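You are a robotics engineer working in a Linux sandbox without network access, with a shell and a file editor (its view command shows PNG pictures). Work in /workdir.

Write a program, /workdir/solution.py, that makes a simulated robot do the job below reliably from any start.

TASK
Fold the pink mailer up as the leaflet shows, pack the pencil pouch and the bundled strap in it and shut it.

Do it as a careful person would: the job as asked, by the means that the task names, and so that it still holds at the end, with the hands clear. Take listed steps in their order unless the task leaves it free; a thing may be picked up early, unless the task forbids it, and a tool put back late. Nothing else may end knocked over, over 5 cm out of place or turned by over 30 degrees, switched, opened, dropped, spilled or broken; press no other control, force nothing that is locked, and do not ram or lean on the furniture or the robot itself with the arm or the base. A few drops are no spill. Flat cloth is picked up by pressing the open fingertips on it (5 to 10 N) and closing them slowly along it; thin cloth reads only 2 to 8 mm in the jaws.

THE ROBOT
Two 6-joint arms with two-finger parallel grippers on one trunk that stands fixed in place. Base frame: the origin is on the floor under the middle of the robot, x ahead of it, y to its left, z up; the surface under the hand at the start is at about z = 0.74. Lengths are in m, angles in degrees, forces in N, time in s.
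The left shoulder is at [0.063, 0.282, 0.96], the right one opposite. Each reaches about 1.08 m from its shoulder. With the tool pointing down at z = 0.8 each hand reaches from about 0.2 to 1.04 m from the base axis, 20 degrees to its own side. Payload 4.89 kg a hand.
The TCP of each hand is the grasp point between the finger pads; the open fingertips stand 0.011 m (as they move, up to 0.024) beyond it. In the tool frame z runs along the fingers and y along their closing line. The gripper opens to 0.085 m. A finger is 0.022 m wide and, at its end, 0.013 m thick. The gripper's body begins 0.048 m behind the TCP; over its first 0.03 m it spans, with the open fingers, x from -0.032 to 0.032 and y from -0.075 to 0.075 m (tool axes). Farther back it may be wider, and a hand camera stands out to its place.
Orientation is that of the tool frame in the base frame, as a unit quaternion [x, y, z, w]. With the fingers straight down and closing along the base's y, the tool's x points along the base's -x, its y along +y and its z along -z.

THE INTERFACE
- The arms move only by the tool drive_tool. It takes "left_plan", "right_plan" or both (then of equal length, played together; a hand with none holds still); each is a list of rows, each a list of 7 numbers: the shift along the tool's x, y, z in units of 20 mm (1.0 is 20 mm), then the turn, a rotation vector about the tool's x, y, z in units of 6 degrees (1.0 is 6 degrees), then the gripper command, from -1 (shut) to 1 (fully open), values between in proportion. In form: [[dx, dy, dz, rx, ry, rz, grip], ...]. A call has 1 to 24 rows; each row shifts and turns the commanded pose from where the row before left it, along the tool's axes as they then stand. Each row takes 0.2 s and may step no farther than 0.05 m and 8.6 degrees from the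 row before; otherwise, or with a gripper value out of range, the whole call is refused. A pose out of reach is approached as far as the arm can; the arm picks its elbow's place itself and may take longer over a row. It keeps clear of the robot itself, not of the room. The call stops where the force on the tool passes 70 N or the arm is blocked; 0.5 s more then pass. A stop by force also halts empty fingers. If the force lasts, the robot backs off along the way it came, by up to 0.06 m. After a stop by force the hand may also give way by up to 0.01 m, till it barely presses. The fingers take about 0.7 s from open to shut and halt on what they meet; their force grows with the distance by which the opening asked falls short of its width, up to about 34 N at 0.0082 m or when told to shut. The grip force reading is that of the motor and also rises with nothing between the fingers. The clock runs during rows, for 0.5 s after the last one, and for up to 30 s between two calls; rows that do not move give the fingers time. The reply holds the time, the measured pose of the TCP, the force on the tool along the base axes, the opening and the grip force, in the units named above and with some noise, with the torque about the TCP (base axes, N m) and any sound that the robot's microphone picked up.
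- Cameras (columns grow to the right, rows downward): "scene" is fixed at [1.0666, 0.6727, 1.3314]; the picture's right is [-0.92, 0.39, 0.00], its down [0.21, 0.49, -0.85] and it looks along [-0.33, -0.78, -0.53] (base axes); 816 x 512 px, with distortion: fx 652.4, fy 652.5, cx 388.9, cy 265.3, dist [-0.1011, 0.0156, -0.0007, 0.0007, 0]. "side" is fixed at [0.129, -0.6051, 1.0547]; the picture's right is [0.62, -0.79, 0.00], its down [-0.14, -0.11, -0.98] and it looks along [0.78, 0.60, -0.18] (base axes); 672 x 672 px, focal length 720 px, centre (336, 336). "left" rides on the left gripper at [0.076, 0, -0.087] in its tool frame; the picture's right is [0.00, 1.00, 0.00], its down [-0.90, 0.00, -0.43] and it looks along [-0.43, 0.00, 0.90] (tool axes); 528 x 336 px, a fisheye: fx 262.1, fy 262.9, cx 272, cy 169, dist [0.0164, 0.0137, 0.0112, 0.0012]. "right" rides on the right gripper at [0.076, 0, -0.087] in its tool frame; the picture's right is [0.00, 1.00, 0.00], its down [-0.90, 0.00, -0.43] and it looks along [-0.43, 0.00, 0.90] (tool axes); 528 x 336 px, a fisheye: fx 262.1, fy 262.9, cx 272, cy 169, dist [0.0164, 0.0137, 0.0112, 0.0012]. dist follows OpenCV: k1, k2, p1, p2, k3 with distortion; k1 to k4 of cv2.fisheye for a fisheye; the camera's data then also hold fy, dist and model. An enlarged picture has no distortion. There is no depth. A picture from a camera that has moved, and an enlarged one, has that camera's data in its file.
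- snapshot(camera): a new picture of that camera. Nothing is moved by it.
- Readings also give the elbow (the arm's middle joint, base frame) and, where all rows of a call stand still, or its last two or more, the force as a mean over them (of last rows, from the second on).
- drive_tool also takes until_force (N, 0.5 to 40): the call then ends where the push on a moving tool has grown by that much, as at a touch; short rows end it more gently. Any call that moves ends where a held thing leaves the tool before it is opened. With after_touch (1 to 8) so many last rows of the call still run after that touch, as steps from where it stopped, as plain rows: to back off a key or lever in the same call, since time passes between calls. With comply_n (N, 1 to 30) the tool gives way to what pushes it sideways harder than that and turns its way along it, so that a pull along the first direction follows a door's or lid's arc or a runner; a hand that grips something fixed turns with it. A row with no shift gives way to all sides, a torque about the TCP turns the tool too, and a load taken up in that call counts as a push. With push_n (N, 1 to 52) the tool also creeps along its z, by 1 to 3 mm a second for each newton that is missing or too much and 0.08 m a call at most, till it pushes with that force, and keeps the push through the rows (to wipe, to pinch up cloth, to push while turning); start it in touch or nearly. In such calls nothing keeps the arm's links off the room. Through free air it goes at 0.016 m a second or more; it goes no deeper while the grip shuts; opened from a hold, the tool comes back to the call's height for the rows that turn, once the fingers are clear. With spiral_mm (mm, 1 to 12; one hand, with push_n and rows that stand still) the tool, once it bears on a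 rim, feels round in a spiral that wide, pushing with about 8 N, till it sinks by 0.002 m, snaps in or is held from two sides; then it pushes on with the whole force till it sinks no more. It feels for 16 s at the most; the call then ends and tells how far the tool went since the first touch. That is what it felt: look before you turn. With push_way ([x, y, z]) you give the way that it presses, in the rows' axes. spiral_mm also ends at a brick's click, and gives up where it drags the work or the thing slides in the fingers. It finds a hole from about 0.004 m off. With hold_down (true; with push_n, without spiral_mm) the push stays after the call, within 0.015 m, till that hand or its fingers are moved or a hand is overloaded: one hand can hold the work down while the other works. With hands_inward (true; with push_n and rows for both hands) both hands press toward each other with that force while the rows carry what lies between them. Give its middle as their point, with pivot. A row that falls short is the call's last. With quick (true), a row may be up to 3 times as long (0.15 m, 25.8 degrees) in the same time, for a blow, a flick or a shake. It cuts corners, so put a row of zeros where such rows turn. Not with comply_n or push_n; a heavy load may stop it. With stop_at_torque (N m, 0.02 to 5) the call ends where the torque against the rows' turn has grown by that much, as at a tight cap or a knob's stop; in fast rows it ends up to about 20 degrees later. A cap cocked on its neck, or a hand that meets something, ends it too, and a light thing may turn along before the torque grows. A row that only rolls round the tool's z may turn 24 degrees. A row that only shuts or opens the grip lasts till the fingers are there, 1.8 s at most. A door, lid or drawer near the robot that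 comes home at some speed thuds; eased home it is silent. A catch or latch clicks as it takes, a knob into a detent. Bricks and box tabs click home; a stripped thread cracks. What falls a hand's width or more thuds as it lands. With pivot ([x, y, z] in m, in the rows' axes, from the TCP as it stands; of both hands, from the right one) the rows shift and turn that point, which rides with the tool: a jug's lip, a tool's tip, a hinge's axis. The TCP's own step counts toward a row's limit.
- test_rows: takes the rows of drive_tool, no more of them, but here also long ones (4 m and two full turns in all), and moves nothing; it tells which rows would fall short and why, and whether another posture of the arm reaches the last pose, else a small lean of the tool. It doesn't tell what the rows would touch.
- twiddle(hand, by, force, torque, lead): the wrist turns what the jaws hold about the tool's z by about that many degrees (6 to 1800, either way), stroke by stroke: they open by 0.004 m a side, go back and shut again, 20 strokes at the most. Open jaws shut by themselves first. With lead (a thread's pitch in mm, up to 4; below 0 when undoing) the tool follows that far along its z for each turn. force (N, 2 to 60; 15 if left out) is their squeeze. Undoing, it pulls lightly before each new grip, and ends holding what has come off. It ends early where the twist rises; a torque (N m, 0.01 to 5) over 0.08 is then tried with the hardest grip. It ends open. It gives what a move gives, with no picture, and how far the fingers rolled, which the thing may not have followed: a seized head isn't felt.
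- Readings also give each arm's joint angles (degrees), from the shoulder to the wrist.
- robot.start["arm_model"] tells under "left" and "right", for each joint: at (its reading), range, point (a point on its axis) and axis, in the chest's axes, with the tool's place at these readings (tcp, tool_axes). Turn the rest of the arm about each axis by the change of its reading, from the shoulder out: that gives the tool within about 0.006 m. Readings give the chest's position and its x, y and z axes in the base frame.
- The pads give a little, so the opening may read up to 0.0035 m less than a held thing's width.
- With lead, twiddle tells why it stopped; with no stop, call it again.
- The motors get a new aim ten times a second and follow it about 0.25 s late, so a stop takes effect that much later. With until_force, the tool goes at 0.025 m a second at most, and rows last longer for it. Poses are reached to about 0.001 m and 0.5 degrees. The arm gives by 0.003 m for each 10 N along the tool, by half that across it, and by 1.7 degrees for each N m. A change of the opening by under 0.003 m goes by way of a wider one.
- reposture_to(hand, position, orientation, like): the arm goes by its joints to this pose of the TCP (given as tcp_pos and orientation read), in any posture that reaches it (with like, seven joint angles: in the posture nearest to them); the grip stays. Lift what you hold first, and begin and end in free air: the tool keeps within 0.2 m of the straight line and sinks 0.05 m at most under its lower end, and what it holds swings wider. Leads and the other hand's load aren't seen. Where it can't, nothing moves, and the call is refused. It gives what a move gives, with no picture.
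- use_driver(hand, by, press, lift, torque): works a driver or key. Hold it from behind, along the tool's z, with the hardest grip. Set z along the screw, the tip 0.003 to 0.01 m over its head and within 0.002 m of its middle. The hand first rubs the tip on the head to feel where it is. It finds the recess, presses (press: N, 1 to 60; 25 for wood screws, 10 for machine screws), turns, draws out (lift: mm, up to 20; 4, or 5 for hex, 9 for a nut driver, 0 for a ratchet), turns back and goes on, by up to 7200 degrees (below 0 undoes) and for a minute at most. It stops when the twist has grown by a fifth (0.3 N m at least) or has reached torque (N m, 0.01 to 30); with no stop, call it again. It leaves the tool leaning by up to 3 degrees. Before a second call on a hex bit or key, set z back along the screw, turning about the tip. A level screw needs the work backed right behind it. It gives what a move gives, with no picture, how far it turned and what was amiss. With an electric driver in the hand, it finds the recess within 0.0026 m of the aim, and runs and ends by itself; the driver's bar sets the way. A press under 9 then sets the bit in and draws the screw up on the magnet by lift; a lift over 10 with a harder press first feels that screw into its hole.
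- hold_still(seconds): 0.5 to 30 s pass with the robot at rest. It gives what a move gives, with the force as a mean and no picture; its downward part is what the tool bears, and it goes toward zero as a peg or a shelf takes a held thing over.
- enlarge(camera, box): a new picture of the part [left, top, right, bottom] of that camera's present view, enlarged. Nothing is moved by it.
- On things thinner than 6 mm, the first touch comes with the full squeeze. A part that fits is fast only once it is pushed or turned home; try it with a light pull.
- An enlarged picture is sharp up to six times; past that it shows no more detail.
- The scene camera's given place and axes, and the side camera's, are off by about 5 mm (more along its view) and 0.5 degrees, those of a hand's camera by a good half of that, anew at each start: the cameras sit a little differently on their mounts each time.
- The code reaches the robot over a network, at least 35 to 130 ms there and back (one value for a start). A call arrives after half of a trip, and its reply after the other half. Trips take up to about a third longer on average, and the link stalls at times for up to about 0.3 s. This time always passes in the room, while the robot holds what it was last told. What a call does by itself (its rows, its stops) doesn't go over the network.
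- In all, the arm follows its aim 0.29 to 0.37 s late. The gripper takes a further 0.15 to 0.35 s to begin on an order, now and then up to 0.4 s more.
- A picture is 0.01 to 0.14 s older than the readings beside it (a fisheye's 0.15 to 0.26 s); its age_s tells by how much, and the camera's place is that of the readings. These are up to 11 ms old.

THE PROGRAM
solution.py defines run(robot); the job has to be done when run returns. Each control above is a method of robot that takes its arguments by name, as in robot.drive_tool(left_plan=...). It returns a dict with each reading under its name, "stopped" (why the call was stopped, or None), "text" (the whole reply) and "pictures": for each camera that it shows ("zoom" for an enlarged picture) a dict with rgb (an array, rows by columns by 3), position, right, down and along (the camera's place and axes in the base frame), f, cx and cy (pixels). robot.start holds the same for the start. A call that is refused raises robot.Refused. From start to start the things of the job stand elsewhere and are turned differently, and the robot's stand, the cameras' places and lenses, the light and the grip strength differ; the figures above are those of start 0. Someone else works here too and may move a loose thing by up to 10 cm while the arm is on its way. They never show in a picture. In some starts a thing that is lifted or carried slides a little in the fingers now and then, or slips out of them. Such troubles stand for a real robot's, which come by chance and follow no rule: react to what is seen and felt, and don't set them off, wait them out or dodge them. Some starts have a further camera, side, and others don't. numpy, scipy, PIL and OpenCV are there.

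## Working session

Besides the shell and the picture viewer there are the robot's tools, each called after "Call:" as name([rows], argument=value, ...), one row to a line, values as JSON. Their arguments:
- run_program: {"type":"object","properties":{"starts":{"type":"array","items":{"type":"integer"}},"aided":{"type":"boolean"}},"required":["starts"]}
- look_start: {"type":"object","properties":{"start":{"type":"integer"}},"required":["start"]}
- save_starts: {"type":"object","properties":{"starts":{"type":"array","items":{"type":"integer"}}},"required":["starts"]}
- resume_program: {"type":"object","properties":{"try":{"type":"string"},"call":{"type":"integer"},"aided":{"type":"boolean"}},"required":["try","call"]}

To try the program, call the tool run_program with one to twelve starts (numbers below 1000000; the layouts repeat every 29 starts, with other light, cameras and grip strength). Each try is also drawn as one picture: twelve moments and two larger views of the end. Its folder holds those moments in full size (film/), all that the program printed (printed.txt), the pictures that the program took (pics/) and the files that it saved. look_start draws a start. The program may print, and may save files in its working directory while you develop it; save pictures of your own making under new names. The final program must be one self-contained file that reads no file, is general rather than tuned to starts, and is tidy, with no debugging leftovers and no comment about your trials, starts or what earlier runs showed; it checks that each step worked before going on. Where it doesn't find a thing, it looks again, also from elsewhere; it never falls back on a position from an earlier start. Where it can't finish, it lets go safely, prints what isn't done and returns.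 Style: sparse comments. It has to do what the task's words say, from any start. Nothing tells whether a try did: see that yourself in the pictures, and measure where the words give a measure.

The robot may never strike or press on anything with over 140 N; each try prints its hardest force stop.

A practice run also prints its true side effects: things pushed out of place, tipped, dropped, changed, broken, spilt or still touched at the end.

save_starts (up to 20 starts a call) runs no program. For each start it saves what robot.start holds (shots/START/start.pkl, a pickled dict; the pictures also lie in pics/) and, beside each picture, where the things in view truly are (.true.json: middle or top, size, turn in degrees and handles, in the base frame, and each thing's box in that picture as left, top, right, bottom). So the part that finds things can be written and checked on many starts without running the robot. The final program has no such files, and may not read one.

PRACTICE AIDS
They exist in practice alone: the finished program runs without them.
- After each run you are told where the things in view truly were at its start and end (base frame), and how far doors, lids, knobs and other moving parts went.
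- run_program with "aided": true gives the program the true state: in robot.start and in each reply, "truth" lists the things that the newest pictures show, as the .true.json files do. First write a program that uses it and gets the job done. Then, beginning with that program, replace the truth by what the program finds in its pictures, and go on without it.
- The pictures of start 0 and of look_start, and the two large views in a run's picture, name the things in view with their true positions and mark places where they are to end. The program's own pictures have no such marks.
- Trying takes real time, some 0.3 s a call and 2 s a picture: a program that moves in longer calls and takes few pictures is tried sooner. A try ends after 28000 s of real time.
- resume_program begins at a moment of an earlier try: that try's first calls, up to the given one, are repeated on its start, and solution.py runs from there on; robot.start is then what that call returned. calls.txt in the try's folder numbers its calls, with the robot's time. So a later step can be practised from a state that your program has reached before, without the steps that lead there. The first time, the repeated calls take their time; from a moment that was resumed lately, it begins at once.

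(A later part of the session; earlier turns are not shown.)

```bash
cd /workdir; cat src/1_geometry.py; cat src/2_motion.py
```

```text
"""Folds the pink mailer, packs the pouch and the strap and shuts the lid.

Lengths are in mm, angles in degrees. The mailer's frame lies under the middle of its base:
X to the right as seen from the robot, Y toward the lid, Z up.
"""
import cv2
import numpy as np
from scipy import ndimage, spatial
from scipy.spatial.transform import Rotation

SIDE = {'left': -1, 'right': 1}
OTHER = {'left': 'right', 'right': 'left'}
OUTWARD = {'left': 180, 'right': 0}
ACROSS, BACK, UP = np.eye(3)
BENCH = 740.0
FULL = 85.0
PAD = 6.5
CARD = 3.0
TRIES = 7


class Trouble(Exception):
    pass


def vec(*v):
    return np.array(v, float)


def unit(v):
    return v / np.linalg.norm(v, axis=-1, keepdims=True)


def turn(axis, degrees):
    return cv2.Rodrigues(unit(np.asarray(axis, float)) * np.radians(degrees))[0]


def heading(degrees):
    return vec(np.cos(np.radians(degrees)), np.sin(np.radians(degrees)), 0)


def grid(*axes):
    return np.stack(np.meshgrid(*axes, indexing='ij'), -1).reshape(-1, len(axes)).astype(float)


def tool(camera_to, lean_to=0, lean=0):
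    """Fingers down, the hand camera toward one azimuth, the hand leaning toward another."""
    return turn(heading(lean_to + 90), lean) @ turn(UP, camera_to - 180) @ np.diag([-1., 1, -1])


def from_side(hand, lean):
    """The hand leans to its own side, camera on top."""
    return tool(OUTWARD[hand] + 180, OUTWARD[hand], lean)


def from_front(lean):
    return tool(270, 270, lean)


def tip_reach(gap):
    """How far the fingertips stand beyond the TCP."""
    return np.sqrt(57 ** 2 - (gap / 2 - 6.2) ** 2) - 33


class Pose:
    """TCP place, tool axes and jaw opening."""

    def __init__(self, p, R, gap):
        self.p, self.R, self.gap = np.asarray(p, float), R, gap

    @classmethod
    def of_tip(cls, point, R, gap=0, x=0, y=0):
        return cls(point - R @ vec(x, y, tip_reach(gap)), R, gap)

    @classmethod
    def of_paddle(cls, point, R, toward):
        """The shut fingers, with the edge of their tip that leads that way at the point."""
        lead = np.clip(8 * R.T @ toward, -1, 1)
        return cls.of_tip(point, R, 0, 11 * lead[0], PAD * lead[1])

    @classmethod
    def of_finger(cls, point, R, gap, toward):
        """The open finger on that side, with the inner edge of its tip at the point."""
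        return cls.of_tip(point, R, gap, 0, gap / 2 * np.sign(R[:, 1] @ toward))

    def tip(self):
        return self.p + self.R[:, 2] * tip_reach(self.gap)

    def shifted(self, by):
        return Pose(self.p + by, self.R, self.gap)

    def back(self, by):
        return self.shifted(-by * self.R[:, 2])

    def raised(self, height):
        return self.shifted(UP * max(0, height - self.tip()[2]))

    def turned(self, point, axis, degrees):
        Q = turn(axis, degrees)
        return Pose(point + Q @ (self.p - point), Q @ self.R, self.gap)

    def jaws(self, gap):
        return Pose(self.p, self.R, gap)

    def loaded(self, force, torque):
        """The aim at which the yielding arm stands here under this load."""
        give = self.R @ (vec(.15, .15, .3) * (self.R.T @ force))
        twist = Rotation.from_rotvec(-np.radians(1.7) * np.asarray(torque)).as_matrix()
        return Pose(self.p - give, twist @ self.R, self.gap)


class Frame:
    """An upright frame in the base frame."""

    def __init__(self, x, y, yaw, z=BENCH):
        self.o, self.yaw, self.R = vec(x, y, z), yaw, turn(UP, yaw)

    def out(self, thing):
        if isinstance(thing, Pose):
            return Pose(self.out(thing.p), self.R @ thing.R, thing.gap)
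        return self.o + thing @ self.R.T

    def into(self, thing):
        if isinstance(thing, Pose):
            return Pose(self.into(thing.p), self.R.T @ thing.R, thing.gap)
        return (thing - self.o) @ self.R

    def apart(self, other):
        """How far a point 100 mm from the origin may lie from its place in the other frame."""
        return np.linalg.norm((self.o - other.o)[:2]) + 100 * np.linalg.norm(self.R[:, 0] - other.R[:, 0])


def placed(points, places, z):
    """The points in the base frame for each of the places (x, y, yaw)."""
    spin = np.exp(1j * np.radians(places[:, 2:]))
    flat = (points[:, 0] + 1j * points[:, 1]) * spin + places[:, :1] + 1j * places[:, 1:2]
    return np.stack([flat.real, flat.imag, np.broadcast_to(z + points[:, 2], flat.shape)], -1)


class Panel:
    """A panel of the flat blank. It extends one way from its crease, which lies so far that way from the origin."""

    def __init__(self, parent, way, crease, corners):
        self.parent, self.way = parent, way
        self.pivot, self.axis = crease * way + UP * CARD / 2, np.cross(way, UP)
        corners = np.array([(x, y, CARD / 2) for x, y in corners])
        following = np.roll(corners, -1, 0)
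        sense = np.sign(np.cross(corners, following)[:, 2].sum())
        rim, along = [], []
        for a, b in zip(corners, following):
            n = int(np.linalg.norm(b - a) / 6) + 1
            rim += [a + (b - a) * (i + .5) / n for i in range(n)]
            along += [sense * unit(b - a)] * n
        self.rim, self.along = np.array(rim), np.array(along)
        self.outward = np.cross(self.along, UP)


def blank():
    def both(*half):
        return list(half) + [(-x, y) for x, y in reversed(half)]

    def flip(corners, kx, ky=1):
        return [(kx * x, ky * y) for x, y in corners]

    panels = {
        'base': Panel(None, BACK, 0, both((90.8, -54), (90.8, 54))),
        'front': Panel('base', -BACK, 54, both((4, -103), (9, -107), (10.5, -112.8), (87.5, -112.8), (87.5, -54))),
        'back': Panel('base', BACK, 54, both((87.5, 54), (87.5, 113.6))),
        'lid': Panel('back', BACK, 113.6, both((79.3, 113.6), (79.3, 217.6))),
        'tuck': Panel('lid', BACK, 217.6, both((74.9, 217.6), (74.9, 250), (71.3, 259.5), (63.8, 266.4), (54.5, 269.8)))}
    ear = [(87.5, 56), (132, 56), (136.8, 61), (136.8, 94.5), (112, 109), (87.5, 111)]
    wing = [(79.3, 115.5), (94, 119), (108, 129.3), (122.6, 147.5), (128.9, 160), (128.9, 192.8), (79.3, 210.7)]
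    inner = [(156.7, 51.3), (212.7, 48), (212.7, 38), (215.2, 37), (215.2, 20), (212.7, 19)]
    for hand, k in SIDE.items():
        for name, parent, crease, corners in (
                ('front ear', 'front', 87.5, flip(ear, 1, -1)),
                ('back ear', 'back', 87.5, ear),
                ('wing', 'lid', 79.3, wing),
                ('outer', 'base', 90.8, [(90.8, -55), (149.8, -55), (149.8, 55), (90.8, 55)]),
                ('top', hand + ' outer', 149.8, [(149.8, -51.3), (156.7, -51.3), (156.7, 51.3), (149.8, 51.3)]),
                ('inner', hand + ' top', 156.7, inner + flip(inner, 1, -1)[::-1])):
            panels[hand + ' ' + name] = Panel(parent, k * ACROSS, crease, flip(corners, k))
    return panels


PANELS = blank()
OWNER = np.concatenate([[name] * len(panel.rim) for name, panel in PANELS.items()])
LATCHED = 90, 90, 90
SIDE_SHAPES = [LATCHED, *grid((0, 15, 30, 45), [0, 40], [0]), *grid((45, 60, 75), [40], [70])]


def creases(name):
    """A hand's name stands for the three creases of the side flap on its side."""
    return [name + ' outer', name + ' top', name + ' inner'] if name in SIDE else [name]


def ears(hand):
    return [hand + ' back ear', hand + ' front ear']


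class Mailer:
    """Where the mailer stands and how far each crease is folded."""

    def __init__(self, frame, angles=None):
        self.frame, self.angle = frame, dict(angles or dict.fromkeys(PANELS, 0.))

    def folded(self, angles):
        return Mailer(self.frame, {**self.angle, **angles})

    def motion(self, name):
        """The turn and shift that take a panel from the flat blank to where it is."""
        panel = PANELS[name]
        if panel.parent is None:
            return np.eye(3), np.zeros(3)
        R, shift = self.motion(panel.parent)
        Q = turn(panel.axis, self.angle[name])
        return R @ Q, shift + R @ (panel.pivot - Q @ panel.pivot)

    def point(self, name, out, aside, above=-CARD / 2):
        """A point so far out from a panel's crease, by default on the outer face; aside is its X or Y when flat."""
        panel = PANELS[name]
        R, shift = self.motion(name)
        return shift + R @ (panel.pivot + out * panel.way + aside * np.abs(panel.axis) + above * UP)

    def pushing(self, name, angle, out, aside, R):
        """The shut fingers on the outer face of a panel that is folded so far."""
        bent = self.folded({name: angle})
        return Pose.of_paddle(bent.point(name, out, aside), R, bent.motion(name)[0] @ UP)

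    def rim(self):
        """Points round every panel, with the directions along the rim and away from the panel."""
        parts = []
        for name, panel in PANELS.items():
            R, shift = self.motion(name)
            parts.append(np.stack([panel.rim @ R.T + shift, panel.along @ R.T, panel.outward @ R.T]))
        return np.concatenate(parts, 1)


class Linkage:
    """Kinematics of one arm, from the model that the robot gives."""
    JOINTS = [0, 1, 3, 4, 5, 6]

    def __init__(self, start, hand):
        model = start['arm_model'][hand]
        chest, axes = 1000 * vec(*start['chest position']), np.array(start['chest axes'])
        self.home = np.array(model['at'])[self.JOINTS]
        self.low, self.high = np.array(model['range'])[self.JOINTS].T
        self.points = chest + 1000 * np.array(model['point'])[self.JOINTS] @ axes
        self.axes = unit(np.array(model['axis'])[self.JOINTS] @ axes)
        self.tcp = chest + 1000 * np.array(model['tcp']) @ axes
        self.tool = Rotation.from_matrix((np.array(model['tool_axes']) @ axes).T).as_matrix()

    def forward(self, q):
        """TCP, tool axes, and each joint's point and axis."""
        spins = Rotation.from_rotvec(self.axes * np.radians(q - self.home)[:, None]).as_matrix()
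        R, shift, points, axes = np.eye(3), np.zeros(3), [], []
        for point, axis, spin in zip(self.points, self.axes, spins):
            points.append(R @ point + shift)
            axes.append(R @ axis)
            R = R @ spin
            shift = points[-1] - R @ point
        return R @ self.tcp + shift, R @ self.tool, np.array(points), np.array(axes)

    def follow(self, q, pose):
        """The joint angles after going straight to the pose, limits aside; None if out of reach."""
        for _ in range(60):
            p, R, points, axes = self.forward(q)
            miss = np.r_[pose.p - p, 200 * spin_of(pose.R @ R.T)]
            size = np.linalg.norm(miss)
            if size < .5:
                return q
            J = np.vstack([np.cross(axes, p - points).T, 200 * axes.T])
            change = np.degrees(J.T @ np.linalg.solve(J @ J.T + 25 * np.eye(6), miss * min(1, 70 / size)))
            q = q + change * min(1, 20 / np.abs(change).max())
        return None

    def posture(self, pose):
        """Joint angles for the pose with the elbow up and the wrist as at the start."""
        swing = Rotation.align_vectors([pose.R[:, 2]], [self.tool[:, 2]])[0].as_matrix()
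        q = self.follow(self.home, Pose(pose.p, swing @ self.tool, 0))
        q = q if q is None else self.follow(q, pose)
        if q is not None:
            q[5] = (q[5] + 180) % 360 - 180
        return q

    def drawn_in(self, pose):
        """The pose, brought as far toward the robot as the arm's length asks."""
        for _ in range(12):
            q = self.posture(pose)
            if q is not None and q[2] > 14:
                break
            pose = pose.shifted(-20 * unit(pose.p * (1, 1, 0)))
        return pose

    def reaches(self, *poses):
        """Whether the arm can go through the poses in one posture."""
        q = self.posture(poses[0])
        for pose in poses:
            q = q if q is None else self.follow(q, pose)
            if q is None or np.any(q < self.low + 3) or np.any(q > self.high - 3) or q[2] < 14:
                return False
        return True


def spin_of(R):
    return Rotation.from_matrix(R).as_rotvec()


class Arms:
    """Moves the hands through poses in the base frame and keeps track of their aims."""

    def __init__(self, robot):
        self.robot, self.reply, self.heard, self.aim = robot, robot.start, '', {}
        self.linkage = {hand: Linkage(robot.start, hand) for hand in SIDE}
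        for hand in SIDE:
            self.rebase(hand, self.gap(hand))

    def gap(self, hand):
        return min(FULL, 1000 * self.reply[hand + '_opening'])

    def force(self, hand):
        return vec(*self.reply.get(hand + '_mean force', self.reply[hand + '_wrist_force']))

    def pose(self, hand):
        R = Rotation.from_quat(self.reply[hand + '_orientation']).as_matrix()
        return Pose(1000 * vec(*self.reply[hand + '_tcp_pos']), R, self.gap(hand))

    def rebase(self, hand, gap=None):
        """Takes the aim anew from the readings."""
        now = self.pose(hand).jaws(self.aim[hand].gap if gap is None else gap)
        if np.linalg.norm(self.force(hand)) > 2:
            now = now.loaded(self.force(hand), self.reply[hand + '_torque'])
        self.aim[hand] = now

    def across(self, hand, start, goal):
        """Poses from start to goal: the fingertips go straight, the wrist turns within its limits."""
        arm = self.linkage[hand]
        a, b = arm.posture(start), arm.posture(goal)
        if a is None or not arm.reaches(goal):
            raise Trouble('the %s hand cannot reach its place' % hand)
        n = int(np.abs(b - a)[3:].max() / 30) + 1
        return [Pose.of_tip(start.tip() + t * (goal.tip() - start.tip()), arm.forward(a + t * (b - a))[1], goal.gap)
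                for t in np.arange(1, n) / n] + [goal]

    def rows(self, paths, step, swing):
        at = {hand: self.aim[hand] for hand in paths}
        rows = {hand: [] for hand in paths}
        for goals in zip(*paths.values()):
            legs = {hand: (goal.p - at[hand].p, spin_of(at[hand].R.T @ goal.R), goal) for hand, goal in zip(paths, goals)}
            n = max(max(np.linalg.norm(shift) / step, np.degrees(np.linalg.norm(spin)) / swing)
                    for shift, spin, _ in legs.values())
            n = max(1, int(np.ceil(n)))
            for hand, (shift, spin, goal) in legs.items():
                R = at[hand].R
                for gap in np.linspace(at[hand].gap, goal.gap, n + 1)[1:]:
                    grip = np.clip(2 * gap / FULL - 1, -1, 1)
                    rows[hand].append([float(v) for v in (*(R.T @ shift / n / 20), *(np.degrees(spin) / n / 6), grip)])
                    R = R @ Rotation.from_rotvec(spin / n).as_matrix()
                at[hand] = goal
        return rows

    def move(self, paths, step=40, swing=8, **options):
        """Returns why the move was stopped, or None."""
        rows = self.rows(paths, step, swing)
        if not options:
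            rows = {hand: plan + [[0.] * 6 + plan[-1][6:]] for hand, plan in rows.items()}
        for first in range(0, len(next(iter(rows.values()))), 24):
            plans = {hand + '_plan': plan[first:first + 24] for hand, plan in rows.items()}
            self.reply = self.robot.drive_tool(**plans, **options)
            self.heard += str(self.reply.get('heard', ''))
            if self.reply['stopped']:
                for hand in paths:
                    self.rebase(hand, (plans[hand + '_plan'][-1][6] + 1) * FULL / 2)
                return self.reply['stopped']
        for hand, path in paths.items():
            free = not options and np.linalg.norm(self.force(hand)) < 2.5
            self.aim[hand] = self.pose(hand).jaws(path[-1].gap) if free else path[-1]
        return None

    def wait(self, seconds=.5):
        self.reply = self.robot.hold_still(seconds=seconds)
```

```bash
cd /workdir; cat dev/build.py dev/wrap.py dev/faults.py dev/wings.py; cat dev/ends.py
```

```text
# build.py [final] | [from RUN STEP] [look IDX CALL] [exp FILE] [last N] [retries N]
import sys,glob,pickle
a=sys.argv[1:]; src=''.join(open(f).read() for f in sorted(glob.glob('/workdir/src/*.py')))
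opt=lambda k,d:int(a[a.index(k)+1]) if k in a else d
if 'final' not in a:
    st,first=None,0
    if 'from' in a:
        i=a.index('from'); d=sorted(glob.glob('/workdir/runs/%s*'%a[i+1]))[-1]; first=int(a[i+2]); st=pickle.load(open(d+'/states.pkl','rb'))[first]
        if 'look' in a:
            i=a.index('look'); st.update(pickle.load(open(d+'/looks.pkl','rb'))[int(a[i+1])]['state'],n=int(a[i+2]))
        print('resume',d,'call',st['n'])
    src+='\nSTATE=%r\nFIRST=%d;LAST=%d;RETRIES=%d\n'%(st,first,opt('last',99),opt('retries',0))+open('/workdir/dev/wrap.py').read()
    if 'exp' in a: src+=open('/workdir/'+a[a.index('exp')+1]).read()
open('/workdir/solution.py','w').write(src)


import pickle, traceback, sys, time
np.set_printoptions(precision=1, suppress=True, linewidth=200)
def short(n): return ''.join(w[0] for w in n.split())
TN = {'front': 'front wall', 'back': 'back wall', 'lid': 'lid', 'tuck': 'tuck flap'}
for h in SIDE:
    TN.update({h + ' front ear': h + ' front ear', h + ' back ear': h + ' back ear', h + ' wing': h + ' lid wing', h + ' outer': h + ' outer wall', h + ' top': h + ' wall top', h + ' inner': h + ' inner wall'})
class Count:
    def __init__(s, r, n): s.r, s.n, s.start, s.Refused = r, n, r.start, r.Refused
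    def __getattr__(s, k):
        def f(**kw):
            s.n += 1
            return getattr(s.r, k)(**kw)
        return f
_fit = fit
def fit(*a):
    m, q = _fit(*a); SHARES.append(round(float(q), 2)); return m, q
SHARES = []; LOOKS = []; OUT = []
def say(*a):
    OUT.append(' '.join(map(str, a)))
class Dev(Job):
    def T(s): return {t['name'].replace('pink mailer ', ''): t for t in s.reply.get('truth', [])}
    def true_frame(s):
        T = s.T()
        if 'pink mailer' not in T: return None
        m = T['pink mailer']; a = m['yaw']
        if 'left outer wall' in T and 'right outer wall' in T:
            d = np.array(T['right outer wall']['pivot']) - T['left outer wall']['pivot']; a = np.degrees(np.arctan2(d[1], d[0]))
        return Frame(m['centre'][0] * 1000, m['centre'][1] * 1000, a)
    def where(s):
        return '/'.join('%s:%d' % (f.name, f.lineno) for f in traceback.extract_stack() if f.name in Job.__dict__ and f.name not in ('attempt', '__init__'))[-34:]
    def status(s, seen=False):
        T, F = s.T(), s.true_frame()
        if F is None: return ''
        e = s.mailer.frame.into(F.o)
        out = 'box %.1f %.1f y%.1f t%s |' % (e[0], e[1], F.yaw - s.mailer.frame.yaw, T['pink mailer'].get('tilt'))
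        for n, tn in TN.items():
            if tn in T and (abs(T[tn]['now']) > 3 or s.mailer.angle[n] > 3):
                out += ' %s=%.0f' % (short(n), T[tn]['now'])
                if seen and abs(T[tn]['now'] - s.mailer.angle[n]) > 2: out += '(%.0f)' % s.mailer.angle[n]
        return out
    def move(s, paths, **kw):
        h0 = len(s.heard); st = super().move(paths, **kw); h = next(iter(paths))
        say('  #%d' % s.robot.n, s.where(), h[0], s.stands(h).tip().round(0), 'w%.1f' % s.gap(h), 'F', (s.force(h) @ s.mailer.frame.R).round(0), s.status(), s.heard[h0:], (st or '')[:50])
        return st
    def look(s, *hands):
        P = super().look(*hands)
        LOOKS.append(dict(gains=dict(s.gains), n=s.robot.n, where=s.where(), hands=hands, data=[p.data for p in P], state=s.state(), truth=s.T(), poses={h: (s.pose(h).p, s.pose(h).R, s.gap(h)) for h in SIDE}))
        return P
    def recognise(s, pictures, unsure):
        SHARES.clear(); ok = super().recognise(pictures, unsure); LOOKS[-1]['unsure'] = unsure
        say('SEE #%d L%d' % (s.robot.n, len(LOOKS) - 1), s.where(), ok, SHARES, s.status(True))
        return ok
    def photos(s):
        from PIL import Image
        ims = [s.robot.snapshot(camera=c)['pictures'][c]['rgb'] for c in SIDE]
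        for c in 'scene', 'side':
            d = s.robot.start['pictures'].get(c)
            if d:
                v = np.array([d['right'], d['down'], d['along']]) @ (s.mailer.frame.out(vec(0, 0, 70)) / 1000 - d['position']); u, w = v[:2] / v[2] * d['f'] + (d['cx'], d['cy']); r = .2 * d['f'] / v[2]
                H, W = d['rgb'].shape[:2]; box = [int(max(0, u - r)), int(max(0, w - r * .64)), int(min(W, u + r)), int(min(H, w + r * .64))]
                try: ims.append(s.robot.enlarge(camera=c, box=box)['pictures']['zoom']['rgb'])
                except Exception as e: say('nozoom', e)
        M = Image.new('RGB', (1320, 840))
        for i, im in enumerate(ims): M.paste(Image.fromarray(im).resize((660, 420)), (i % 2 * 660, i // 2 * 420))
        M.save('x_%d.png' % s.robot.n)
    def spot(s, item, hand):
        r = super().spot(item, hand); s.item(item, item.frame); return r
    def item(s, item, f):
        t = s.T().get(item.name)
        if t and f: say('ITEM L%d' % (len(LOOKS) - 1), item.name, 'err', f.into(np.array(t['centre']) * 1000)[:2], '%.0f' % ((t['yaw'] - f.yaw + 90) % 180 - 90), 'at', s.mailer.frame.into(np.array(t['centre']) * 1000))
        else: say('ITEM L%d' % (len(LOOKS) - 1), item.name, f and s.mailer.frame.into(f.o))
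    def state(s):
        fr = lambda f: f and [float(f.o[0]), float(f.o[1]), float(f.yaw)]
        extra = {k: v for k, v in vars(s).items() if isinstance(v, (str, bool, int, set)) and k != 'heard'}
        return dict(frame=fr(s.mailer.frame), angle={k: float(v) for k, v in s.mailer.angle.items()}, mount={h: m.tolist() for h, m in s.mount.items()},
                    bench=fr(s.bench), items=[fr(i.frame) for i in s.items], extra=extra, gaps={h: float(a.gap) for h, a in s.aim.items()})
    def restore(s, d):
        fr = lambda f: f and Frame(*f)
        s.mailer = Mailer(fr(d['frame']), d['angle']); s.bench = fr(d['bench']); vars(s).update(d['extra'])
        for h in SIDE: s.mount[h][:] = d['mount'][h]; s.rebase(h, d['gaps'][h])
        for i, f in zip(s.items, d['items']): i.frame = fr(f)
def run(robot):
    n0 = 0
    if STATE: robot.start['arm_model'] = STATE['model']; n0 = STATE['n']
    job = Dev(Count(robot, n0)); states = {}; fails = 0; t0 = time.time()
    if STATE: job.restore(STATE)
    let_go = job.let_go
    def logged():
        nonlocal fails
        e = sys.exc_info()[1]; fails += 1
        if isinstance(e, Trouble):
            msg = 'TROUBLE #%d %s %s %s' % (job.robot.n, e, ['%s:%d' % (f.name, f.lineno) for f in traceback.extract_tb(e.__traceback__)][1:5], job.status())
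            say(msg); print(msg[:260]); say('TEXT', job.reply.get('text', '')[:300].replace('\n', ' ')); job.photos()
        if fails > RETRIES: raise SystemExit
        let_go()
    job.let_go = logged
    try:
        for i, (name, step, unsure) in enumerate(job.steps()):
            if not FIRST <= i <= LAST: continue
            states[i] = dict(job.state(), n=job.robot.n, model=robot.start['arm_model'])
            say('STEP', i, name, '#%d' % job.robot.n, 't%.0f' % job.reply['time'])
            job.attempt(step, unsure)
            if i == 0:
                say('SEE', job.status(), job.mount, job.gains, 'bench', job.bench.o, job.bench.yaw)
                for it in job.items: job.item(it, it.frame)
        states[LAST + 1] = dict(job.state(), n=job.robot.n, model=robot.start['arm_model'])
        job.wait(20); T = job.T(); print('done', job.status(), 'wing z', [T[n]['centre'][2] for n in T if 'wing' in n])
    except (SystemExit, Trouble) as e: say('FAILED', repr(e)); print('FAILED', repr(e))
    finally:
        say('END', 'real %.0f' % (time.time() - t0))
        open('log.txt', 'w').write('\n'.join(OUT) + '\n'); pickle.dump(states, open('states.pkl', 'wb')); pickle.dump(LOOKS, open('looks.pkl', 'wb'))
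# faults.py "START:name,name START:..." -> tmp/faults_exp.py (then build with exp tmp/faults_exp.py)
import sys,glob,pickle
src=''.join(open(f).read() for f in sorted(glob.glob('/workdir/src/*.py'))).split('\n')
def line(t):
    r=[i+1 for i,l in enumerate(src) if t in l]; assert len(r)==1,(t,r); return r[0]
F={ # name: (line text, nth move on that line, action)
'front':("self.go(hand, *map(sweep, (60, 70",1,'T'),
'front0':("*map(self.at(hand).shifted, arc)",1,'T'),
'carry':("self.go(hand, tilted, step=10",1,'open'),
'under':("self.go(holder, grasp.turned(vec(215",1,'open'),
'back':("*map(swing, (15, 25",1,'T'),
'back2':("*map(swing, range(45",1,'T'),
'ear':("self.go(hand, sweep(120), sweep(95)",1,'T'),
'slip1':("self.go(holder, grasp.turned(-k * pivot",1,'slip'),
'slip2':("self.go(holder, grasp.turned(-k * pivot",2,'slip'),
'lay1':("laying(20, 28)",1,'T'),'lay2':("laying(20, 28)",2,'T'),
'roll1':("self.go(hand, *(self.inner_finger(hand, *at) for at in (\n"[:-1]+"",1,'T'),
'opened1':("self.inner_finger(hand, 51, 62, 20, 47)",1,'T'),'opened2':("self.inner_finger(hand, 51, 62, 20, 47)",2,'T'),
'drop':("for pose in path), step=20",1,'open'),'drop2':("for pose in path), step=20",2,'open'),
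'tuck':("self.go(hand, sweep(100), sweep(80)",1,'T'),
'wing1':("self.go(hand, sweep(140), sweep(120)",1,'T'),'wing2':("self.go(hand, sweep(140), sweep(120)",2,'T'),
'steer1':("for at in stations), step=step",1,'T'),'steer2':("for at in stations), step=step",2,'T'),'steer3':("for at in stations), step=step",3,'T'),
'down':("self.lift(holder, 80)",1,'T'),'shove':("self.go(holder, grasp.turned(-k * pivot",1,'shove'),'shove2':("self.go(holder, grasp.turned(-k * pivot",2,'shove'),
}
def find(t):
    if t.endswith('in ('): 
        r=[i+1 for i,l in enumerate(src) if l.endswith(t)]; assert len(r)==1; return r[0]
    return line(t)
T={}
for part in sys.argv[1].split():
    s,names=part.split(':'); st=pickle.load(open('/workdir/shots/%d/start.pkl'%int(s),'rb'))
    T[tuple(st['left_tcp_pos'][:2]+st['right_tcp_pos'][:2])]={(find(F[n][0]),F[n][1]):F[n][2] for n in names.split(',') if n}
open('/workdir/tmp/faults_exp.py','w').write('''
TABLE=%r
_Dev=Dev
class Dev(_Dev):
    def move(s,paths,**kw):
        if not hasattr(s,'faults'):
            st=s.robot.start; key=np.array(st['left_tcp_pos'][:2]+st['right_tcp_pos'][:2]); k=min(TABLE,key=lambda k:np.abs(key-k).max())
            s.faults=dict(TABLE[k]) if np.abs(key-k).max()<.003 else {}; s.counts={}; print('faults',list(s.faults.values()))
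        r=super().move(paths,**kw); h=next(iter(paths))
        f=[f for f in traceback.extract_stack() if f.name in Job.__dict__ or f.name=='steer'][-1]
        s.counts[f.lineno]=s.counts.get(f.lineno,0)+1; a=s.faults.pop((f.lineno,s.counts[f.lineno]),None)
        if a=='T': raise Trouble('INJECTED')
        if a=='shove':
            p=s.at(h); s.go(h,p.turned(p.tip(),UP,28).shifted(vec(20,30,0)),step=10,swing=3); raise Trouble('SHOVED')
        if a:
            say('INJECT',a); aim=s.aim[h]; g=s.gap(h)
            super().move({h:[aim.jaws(g+(4 if a=='slip' else 22))]*(2 if a=='slip' else 5)}); super().move({h:[aim]*5})
        return r
'''%T)
import re,glob,sys
for f in sorted(sum((glob.glob('/workdir/runs/%s*/log.txt'%a) for a in sys.argv[1:]),[])):
    L=open(f).read().split('\n'); out=f.split('/')[-2]
    for st in 'first_flaps','second_wing':
        idx=[i for i,l in enumerate(L) if l.startswith('  #') and 'fold_wing' in l and (st in l or st[1:] in l)]
        if len(idx)<4: continue
        a,b=L[idx[-2]],L[idx[-1]]; h=a.split()[2]
        g=lambda l,k:(re.search(r' %s=(-?\d+)'%k,l) or [0,'.'])[1]
        out+='  | %s max %s l %s b %s Y %s yaw %s F %s rest %s'%(h,g(a,h+'w'),g(a,'l'),g(a,'b'),a.split('box ')[1].split()[1],a.split('box ')[1].split()[2],a.split('F [')[1].split(']')[0].replace('.',''),g(b,h+'w'))
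    print(out)
import sys,glob
from PIL import Image,ImageDraw
fs=[]
for a in sys.argv[1:]:
    for d in sorted(glob.glob('/workdir/runs/'+a+'*')):
        fs+=[f for f in sorted(glob.glob(d+'/pics/*_[lr]*.png'))][-2:]
W,H=300,220; M=Image.new('RGB',(6*W,H*((len(fs)+5)//6))); D=ImageDraw.Draw(M)
for i,f in enumerate(fs):
    M.paste(Image.open(f).crop((140,0,390,183)).resize((W,H)),(i%6*W,i//6*H)); D.text((i%6*W+3,i//6*H+3),f.split('/')[3]+' '+f.split('/')[-1],fill=(255,255,0))
M.save('/workdir/tmp/m1.png')
```

```bash
cd /workdir; cat runs/088_start200180/printed.txt; wc -l runs/088_start200180/calls.txt; python dev/wings.py 072 075 077 087 089; python dev/ends.py 088_start
```

```text
Trying again, as the left hand does not hold what it should.
Trying again, as the right hand did not get to its place.
Trying again, as a flap catches on a wall.
Trying again, as a flap catches on a wall.
Trying again, as a flap catches on a wall.
Trying again, as a flap catches on a wall.
Trying again, as a flap catches on a wall.
Stopped, as a flap catches on a wall. Not done: shutting the lid.
494 runs/088_start200180/calls.txt
072_start45  | r max 172 l . b 87 Y 5.0 yaw y1.4 F  3 -3 -0 rest 91  | l max 164 l -5 b . Y -0.9 yaw y-1.0 F -1 -2 -0 rest 85
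072_start59  | r max 170 l . b 86 Y 2.3 yaw y0.3 F  0 -2 -1 rest 88  | l max 172 l -5 b . Y 0.9 yaw y-0.6 F -1 -1  0 rest 89
072_start68  | l max 172 l . b 85 Y 2.2 yaw y-1.3 F -1 -3  0 rest 90  | r max 165 l -5 b . Y 1.7 yaw y0.5 F  1 -1 -0 rest 85
072_start72  | l max 172 l . b 86 Y 2.6 yaw y-2.0 F -3 -4 -0 rest 90  | r max 172 l -5 b . Y 0.3 yaw y0.7 F  0 -2 -0 rest 89
075_start22  | l max 172 l . b 86 Y 1.7 yaw y-1.3 F  0 -2  1 rest 90  | r max 159 l -5 b . Y 3.9 yaw y0.6 F  1 -1 -1 rest 82
075_start23  | r max 172 l . b 87 Y 2.2 yaw y1.3 F  1 -3  1 rest 90  | l max 167 l -5 b . Y 2.5 yaw y-0.6 F -1 -1 -1 rest 87
075_start42  | l max 172 l . b 86 Y 2.2 yaw y-2.0 F -2 -2  0 rest 89  | r max 163 l -6 b . Y 1.8 yaw y0.7 F  1 -1 -1 rest 84
075_start51  | l max 172 l . b 87 Y 3.8 yaw y-2.2 F -3 -3  1 rest 90  | r max 166 l -5 b . Y 1.1 yaw y0.4 F  0 -2 -1 rest 86
077_start107  | r max 172 l . b 86 Y 2.4 yaw y1.5 F  1 -4 -0 rest 90  | l max 166 l -5 b . Y 3.0 yaw y-1.2 F  1 -1 -0 rest 86
077_start112  | l max 172 l . b 86 Y 1.5 yaw y-2.2 F -2 -5  2 rest 90  | r max 165 l -5 b . Y 0.4 yaw y0.5 F  1 -2 -0 rest 85
077_start53  | r max 172 l . b 85 Y 1.5 yaw y1.5 F  2 -3  0 rest 90  | l max 172 l -4 b . Y 1.6 yaw y-0.9 F -0 -2 -0 rest 89
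077_start71  | l max 172 l 2 b 86 Y 3.5 yaw y-1.4 F -1 -3 -0 rest 90  | r max 160 l -5 b . Y 0.4 yaw y0.5 F -0 -0  0 rest 83
077_start87  | r max 172 l . b 86 Y 1.4 yaw y0.9 F  1 -3 -0 rest 90  | l max 168 l -5 b . Y 2.6 yaw y-0.7 F -1 -1 -0 rest 88
077_start94  | r max 172 l 2 b 86 Y 4.9 yaw y2.6 F  3 -5  0 rest 90  | l max 164 l -5 b . Y 2.3 yaw y-0.7 F -0 -0 -1 rest 85
087_start1009  | r max 172 l . b 87 Y 1.9 yaw y0.9 F  2 -3 -1 rest 90  | l max 165 l -6 b . Y 2.8 yaw y-1.0 F  0 -2  0 rest 86
087_start1025  | l max 169 l . b 86 Y 2.3 yaw y-0.2 F -0 -2 -1 rest 87  | r max 162 l -5 b . Y 2.2 yaw y0.3 F  1 -1  1 rest 84
087_start1030  | r max 172 l . b 86 Y 1.4 yaw y0.8 F  2 -4 -0 rest 90  | l max 166 l -5 b . Y 0.9 yaw y-0.6 F -0 -2 -0 rest 86
087_start1035  | r max 172 l . b 86 Y 2.4 yaw y1.7 F  2 -3  1 rest 90  | l max 163 l -5 b . Y 1.1 yaw y-1.0 F  1 -2 -1 rest 85
087_start1053  | r max 172 l 1 b 87 Y 4.2 yaw y1.7 F  2 -4  1 rest 90  | l max 166 l -5 b . Y -0.3 yaw y-0.8 F -2 -2  0 rest 85
087_start1063  | r max 172 l . b 86 Y 2.3 yaw y1.0 F  1 -3  1 rest 90  | l max 167 l -5 b . Y 0.1 yaw y-0.5 F -0 -3 -0 rest 86
087_start1084  | r max 172 l . b 87 Y 2.2 yaw y1.7 F  0 -3 -2 rest 90  | l max 162 l -6 b . Y 0.9 yaw y-0.7 F  1 -1  0 rest 83
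087_start485474  | r max 170 l . b 87 Y -1.0 yaw y0.4 F -1 -1  1 rest 88  | l max 163 l -6 b . Y 3.6 yaw y-0.1 F  1 -2 -0 rest 84
089_start150  | r max 172 l . b 86 Y 1.6 yaw y0.9 F  0 -3  2 rest 89  | l max 160 l -6 b . Y 2.5 yaw y-0.7 F -0 -2  0 rest 82
089_start200180  | l max 172 l . b 86 Y 1.9 yaw y-1.1 F -2 -2  0 rest 90  | r max 165 l -5 b . Y 3.5 yaw y0.3 F  1 -1 -1 rest 85
```

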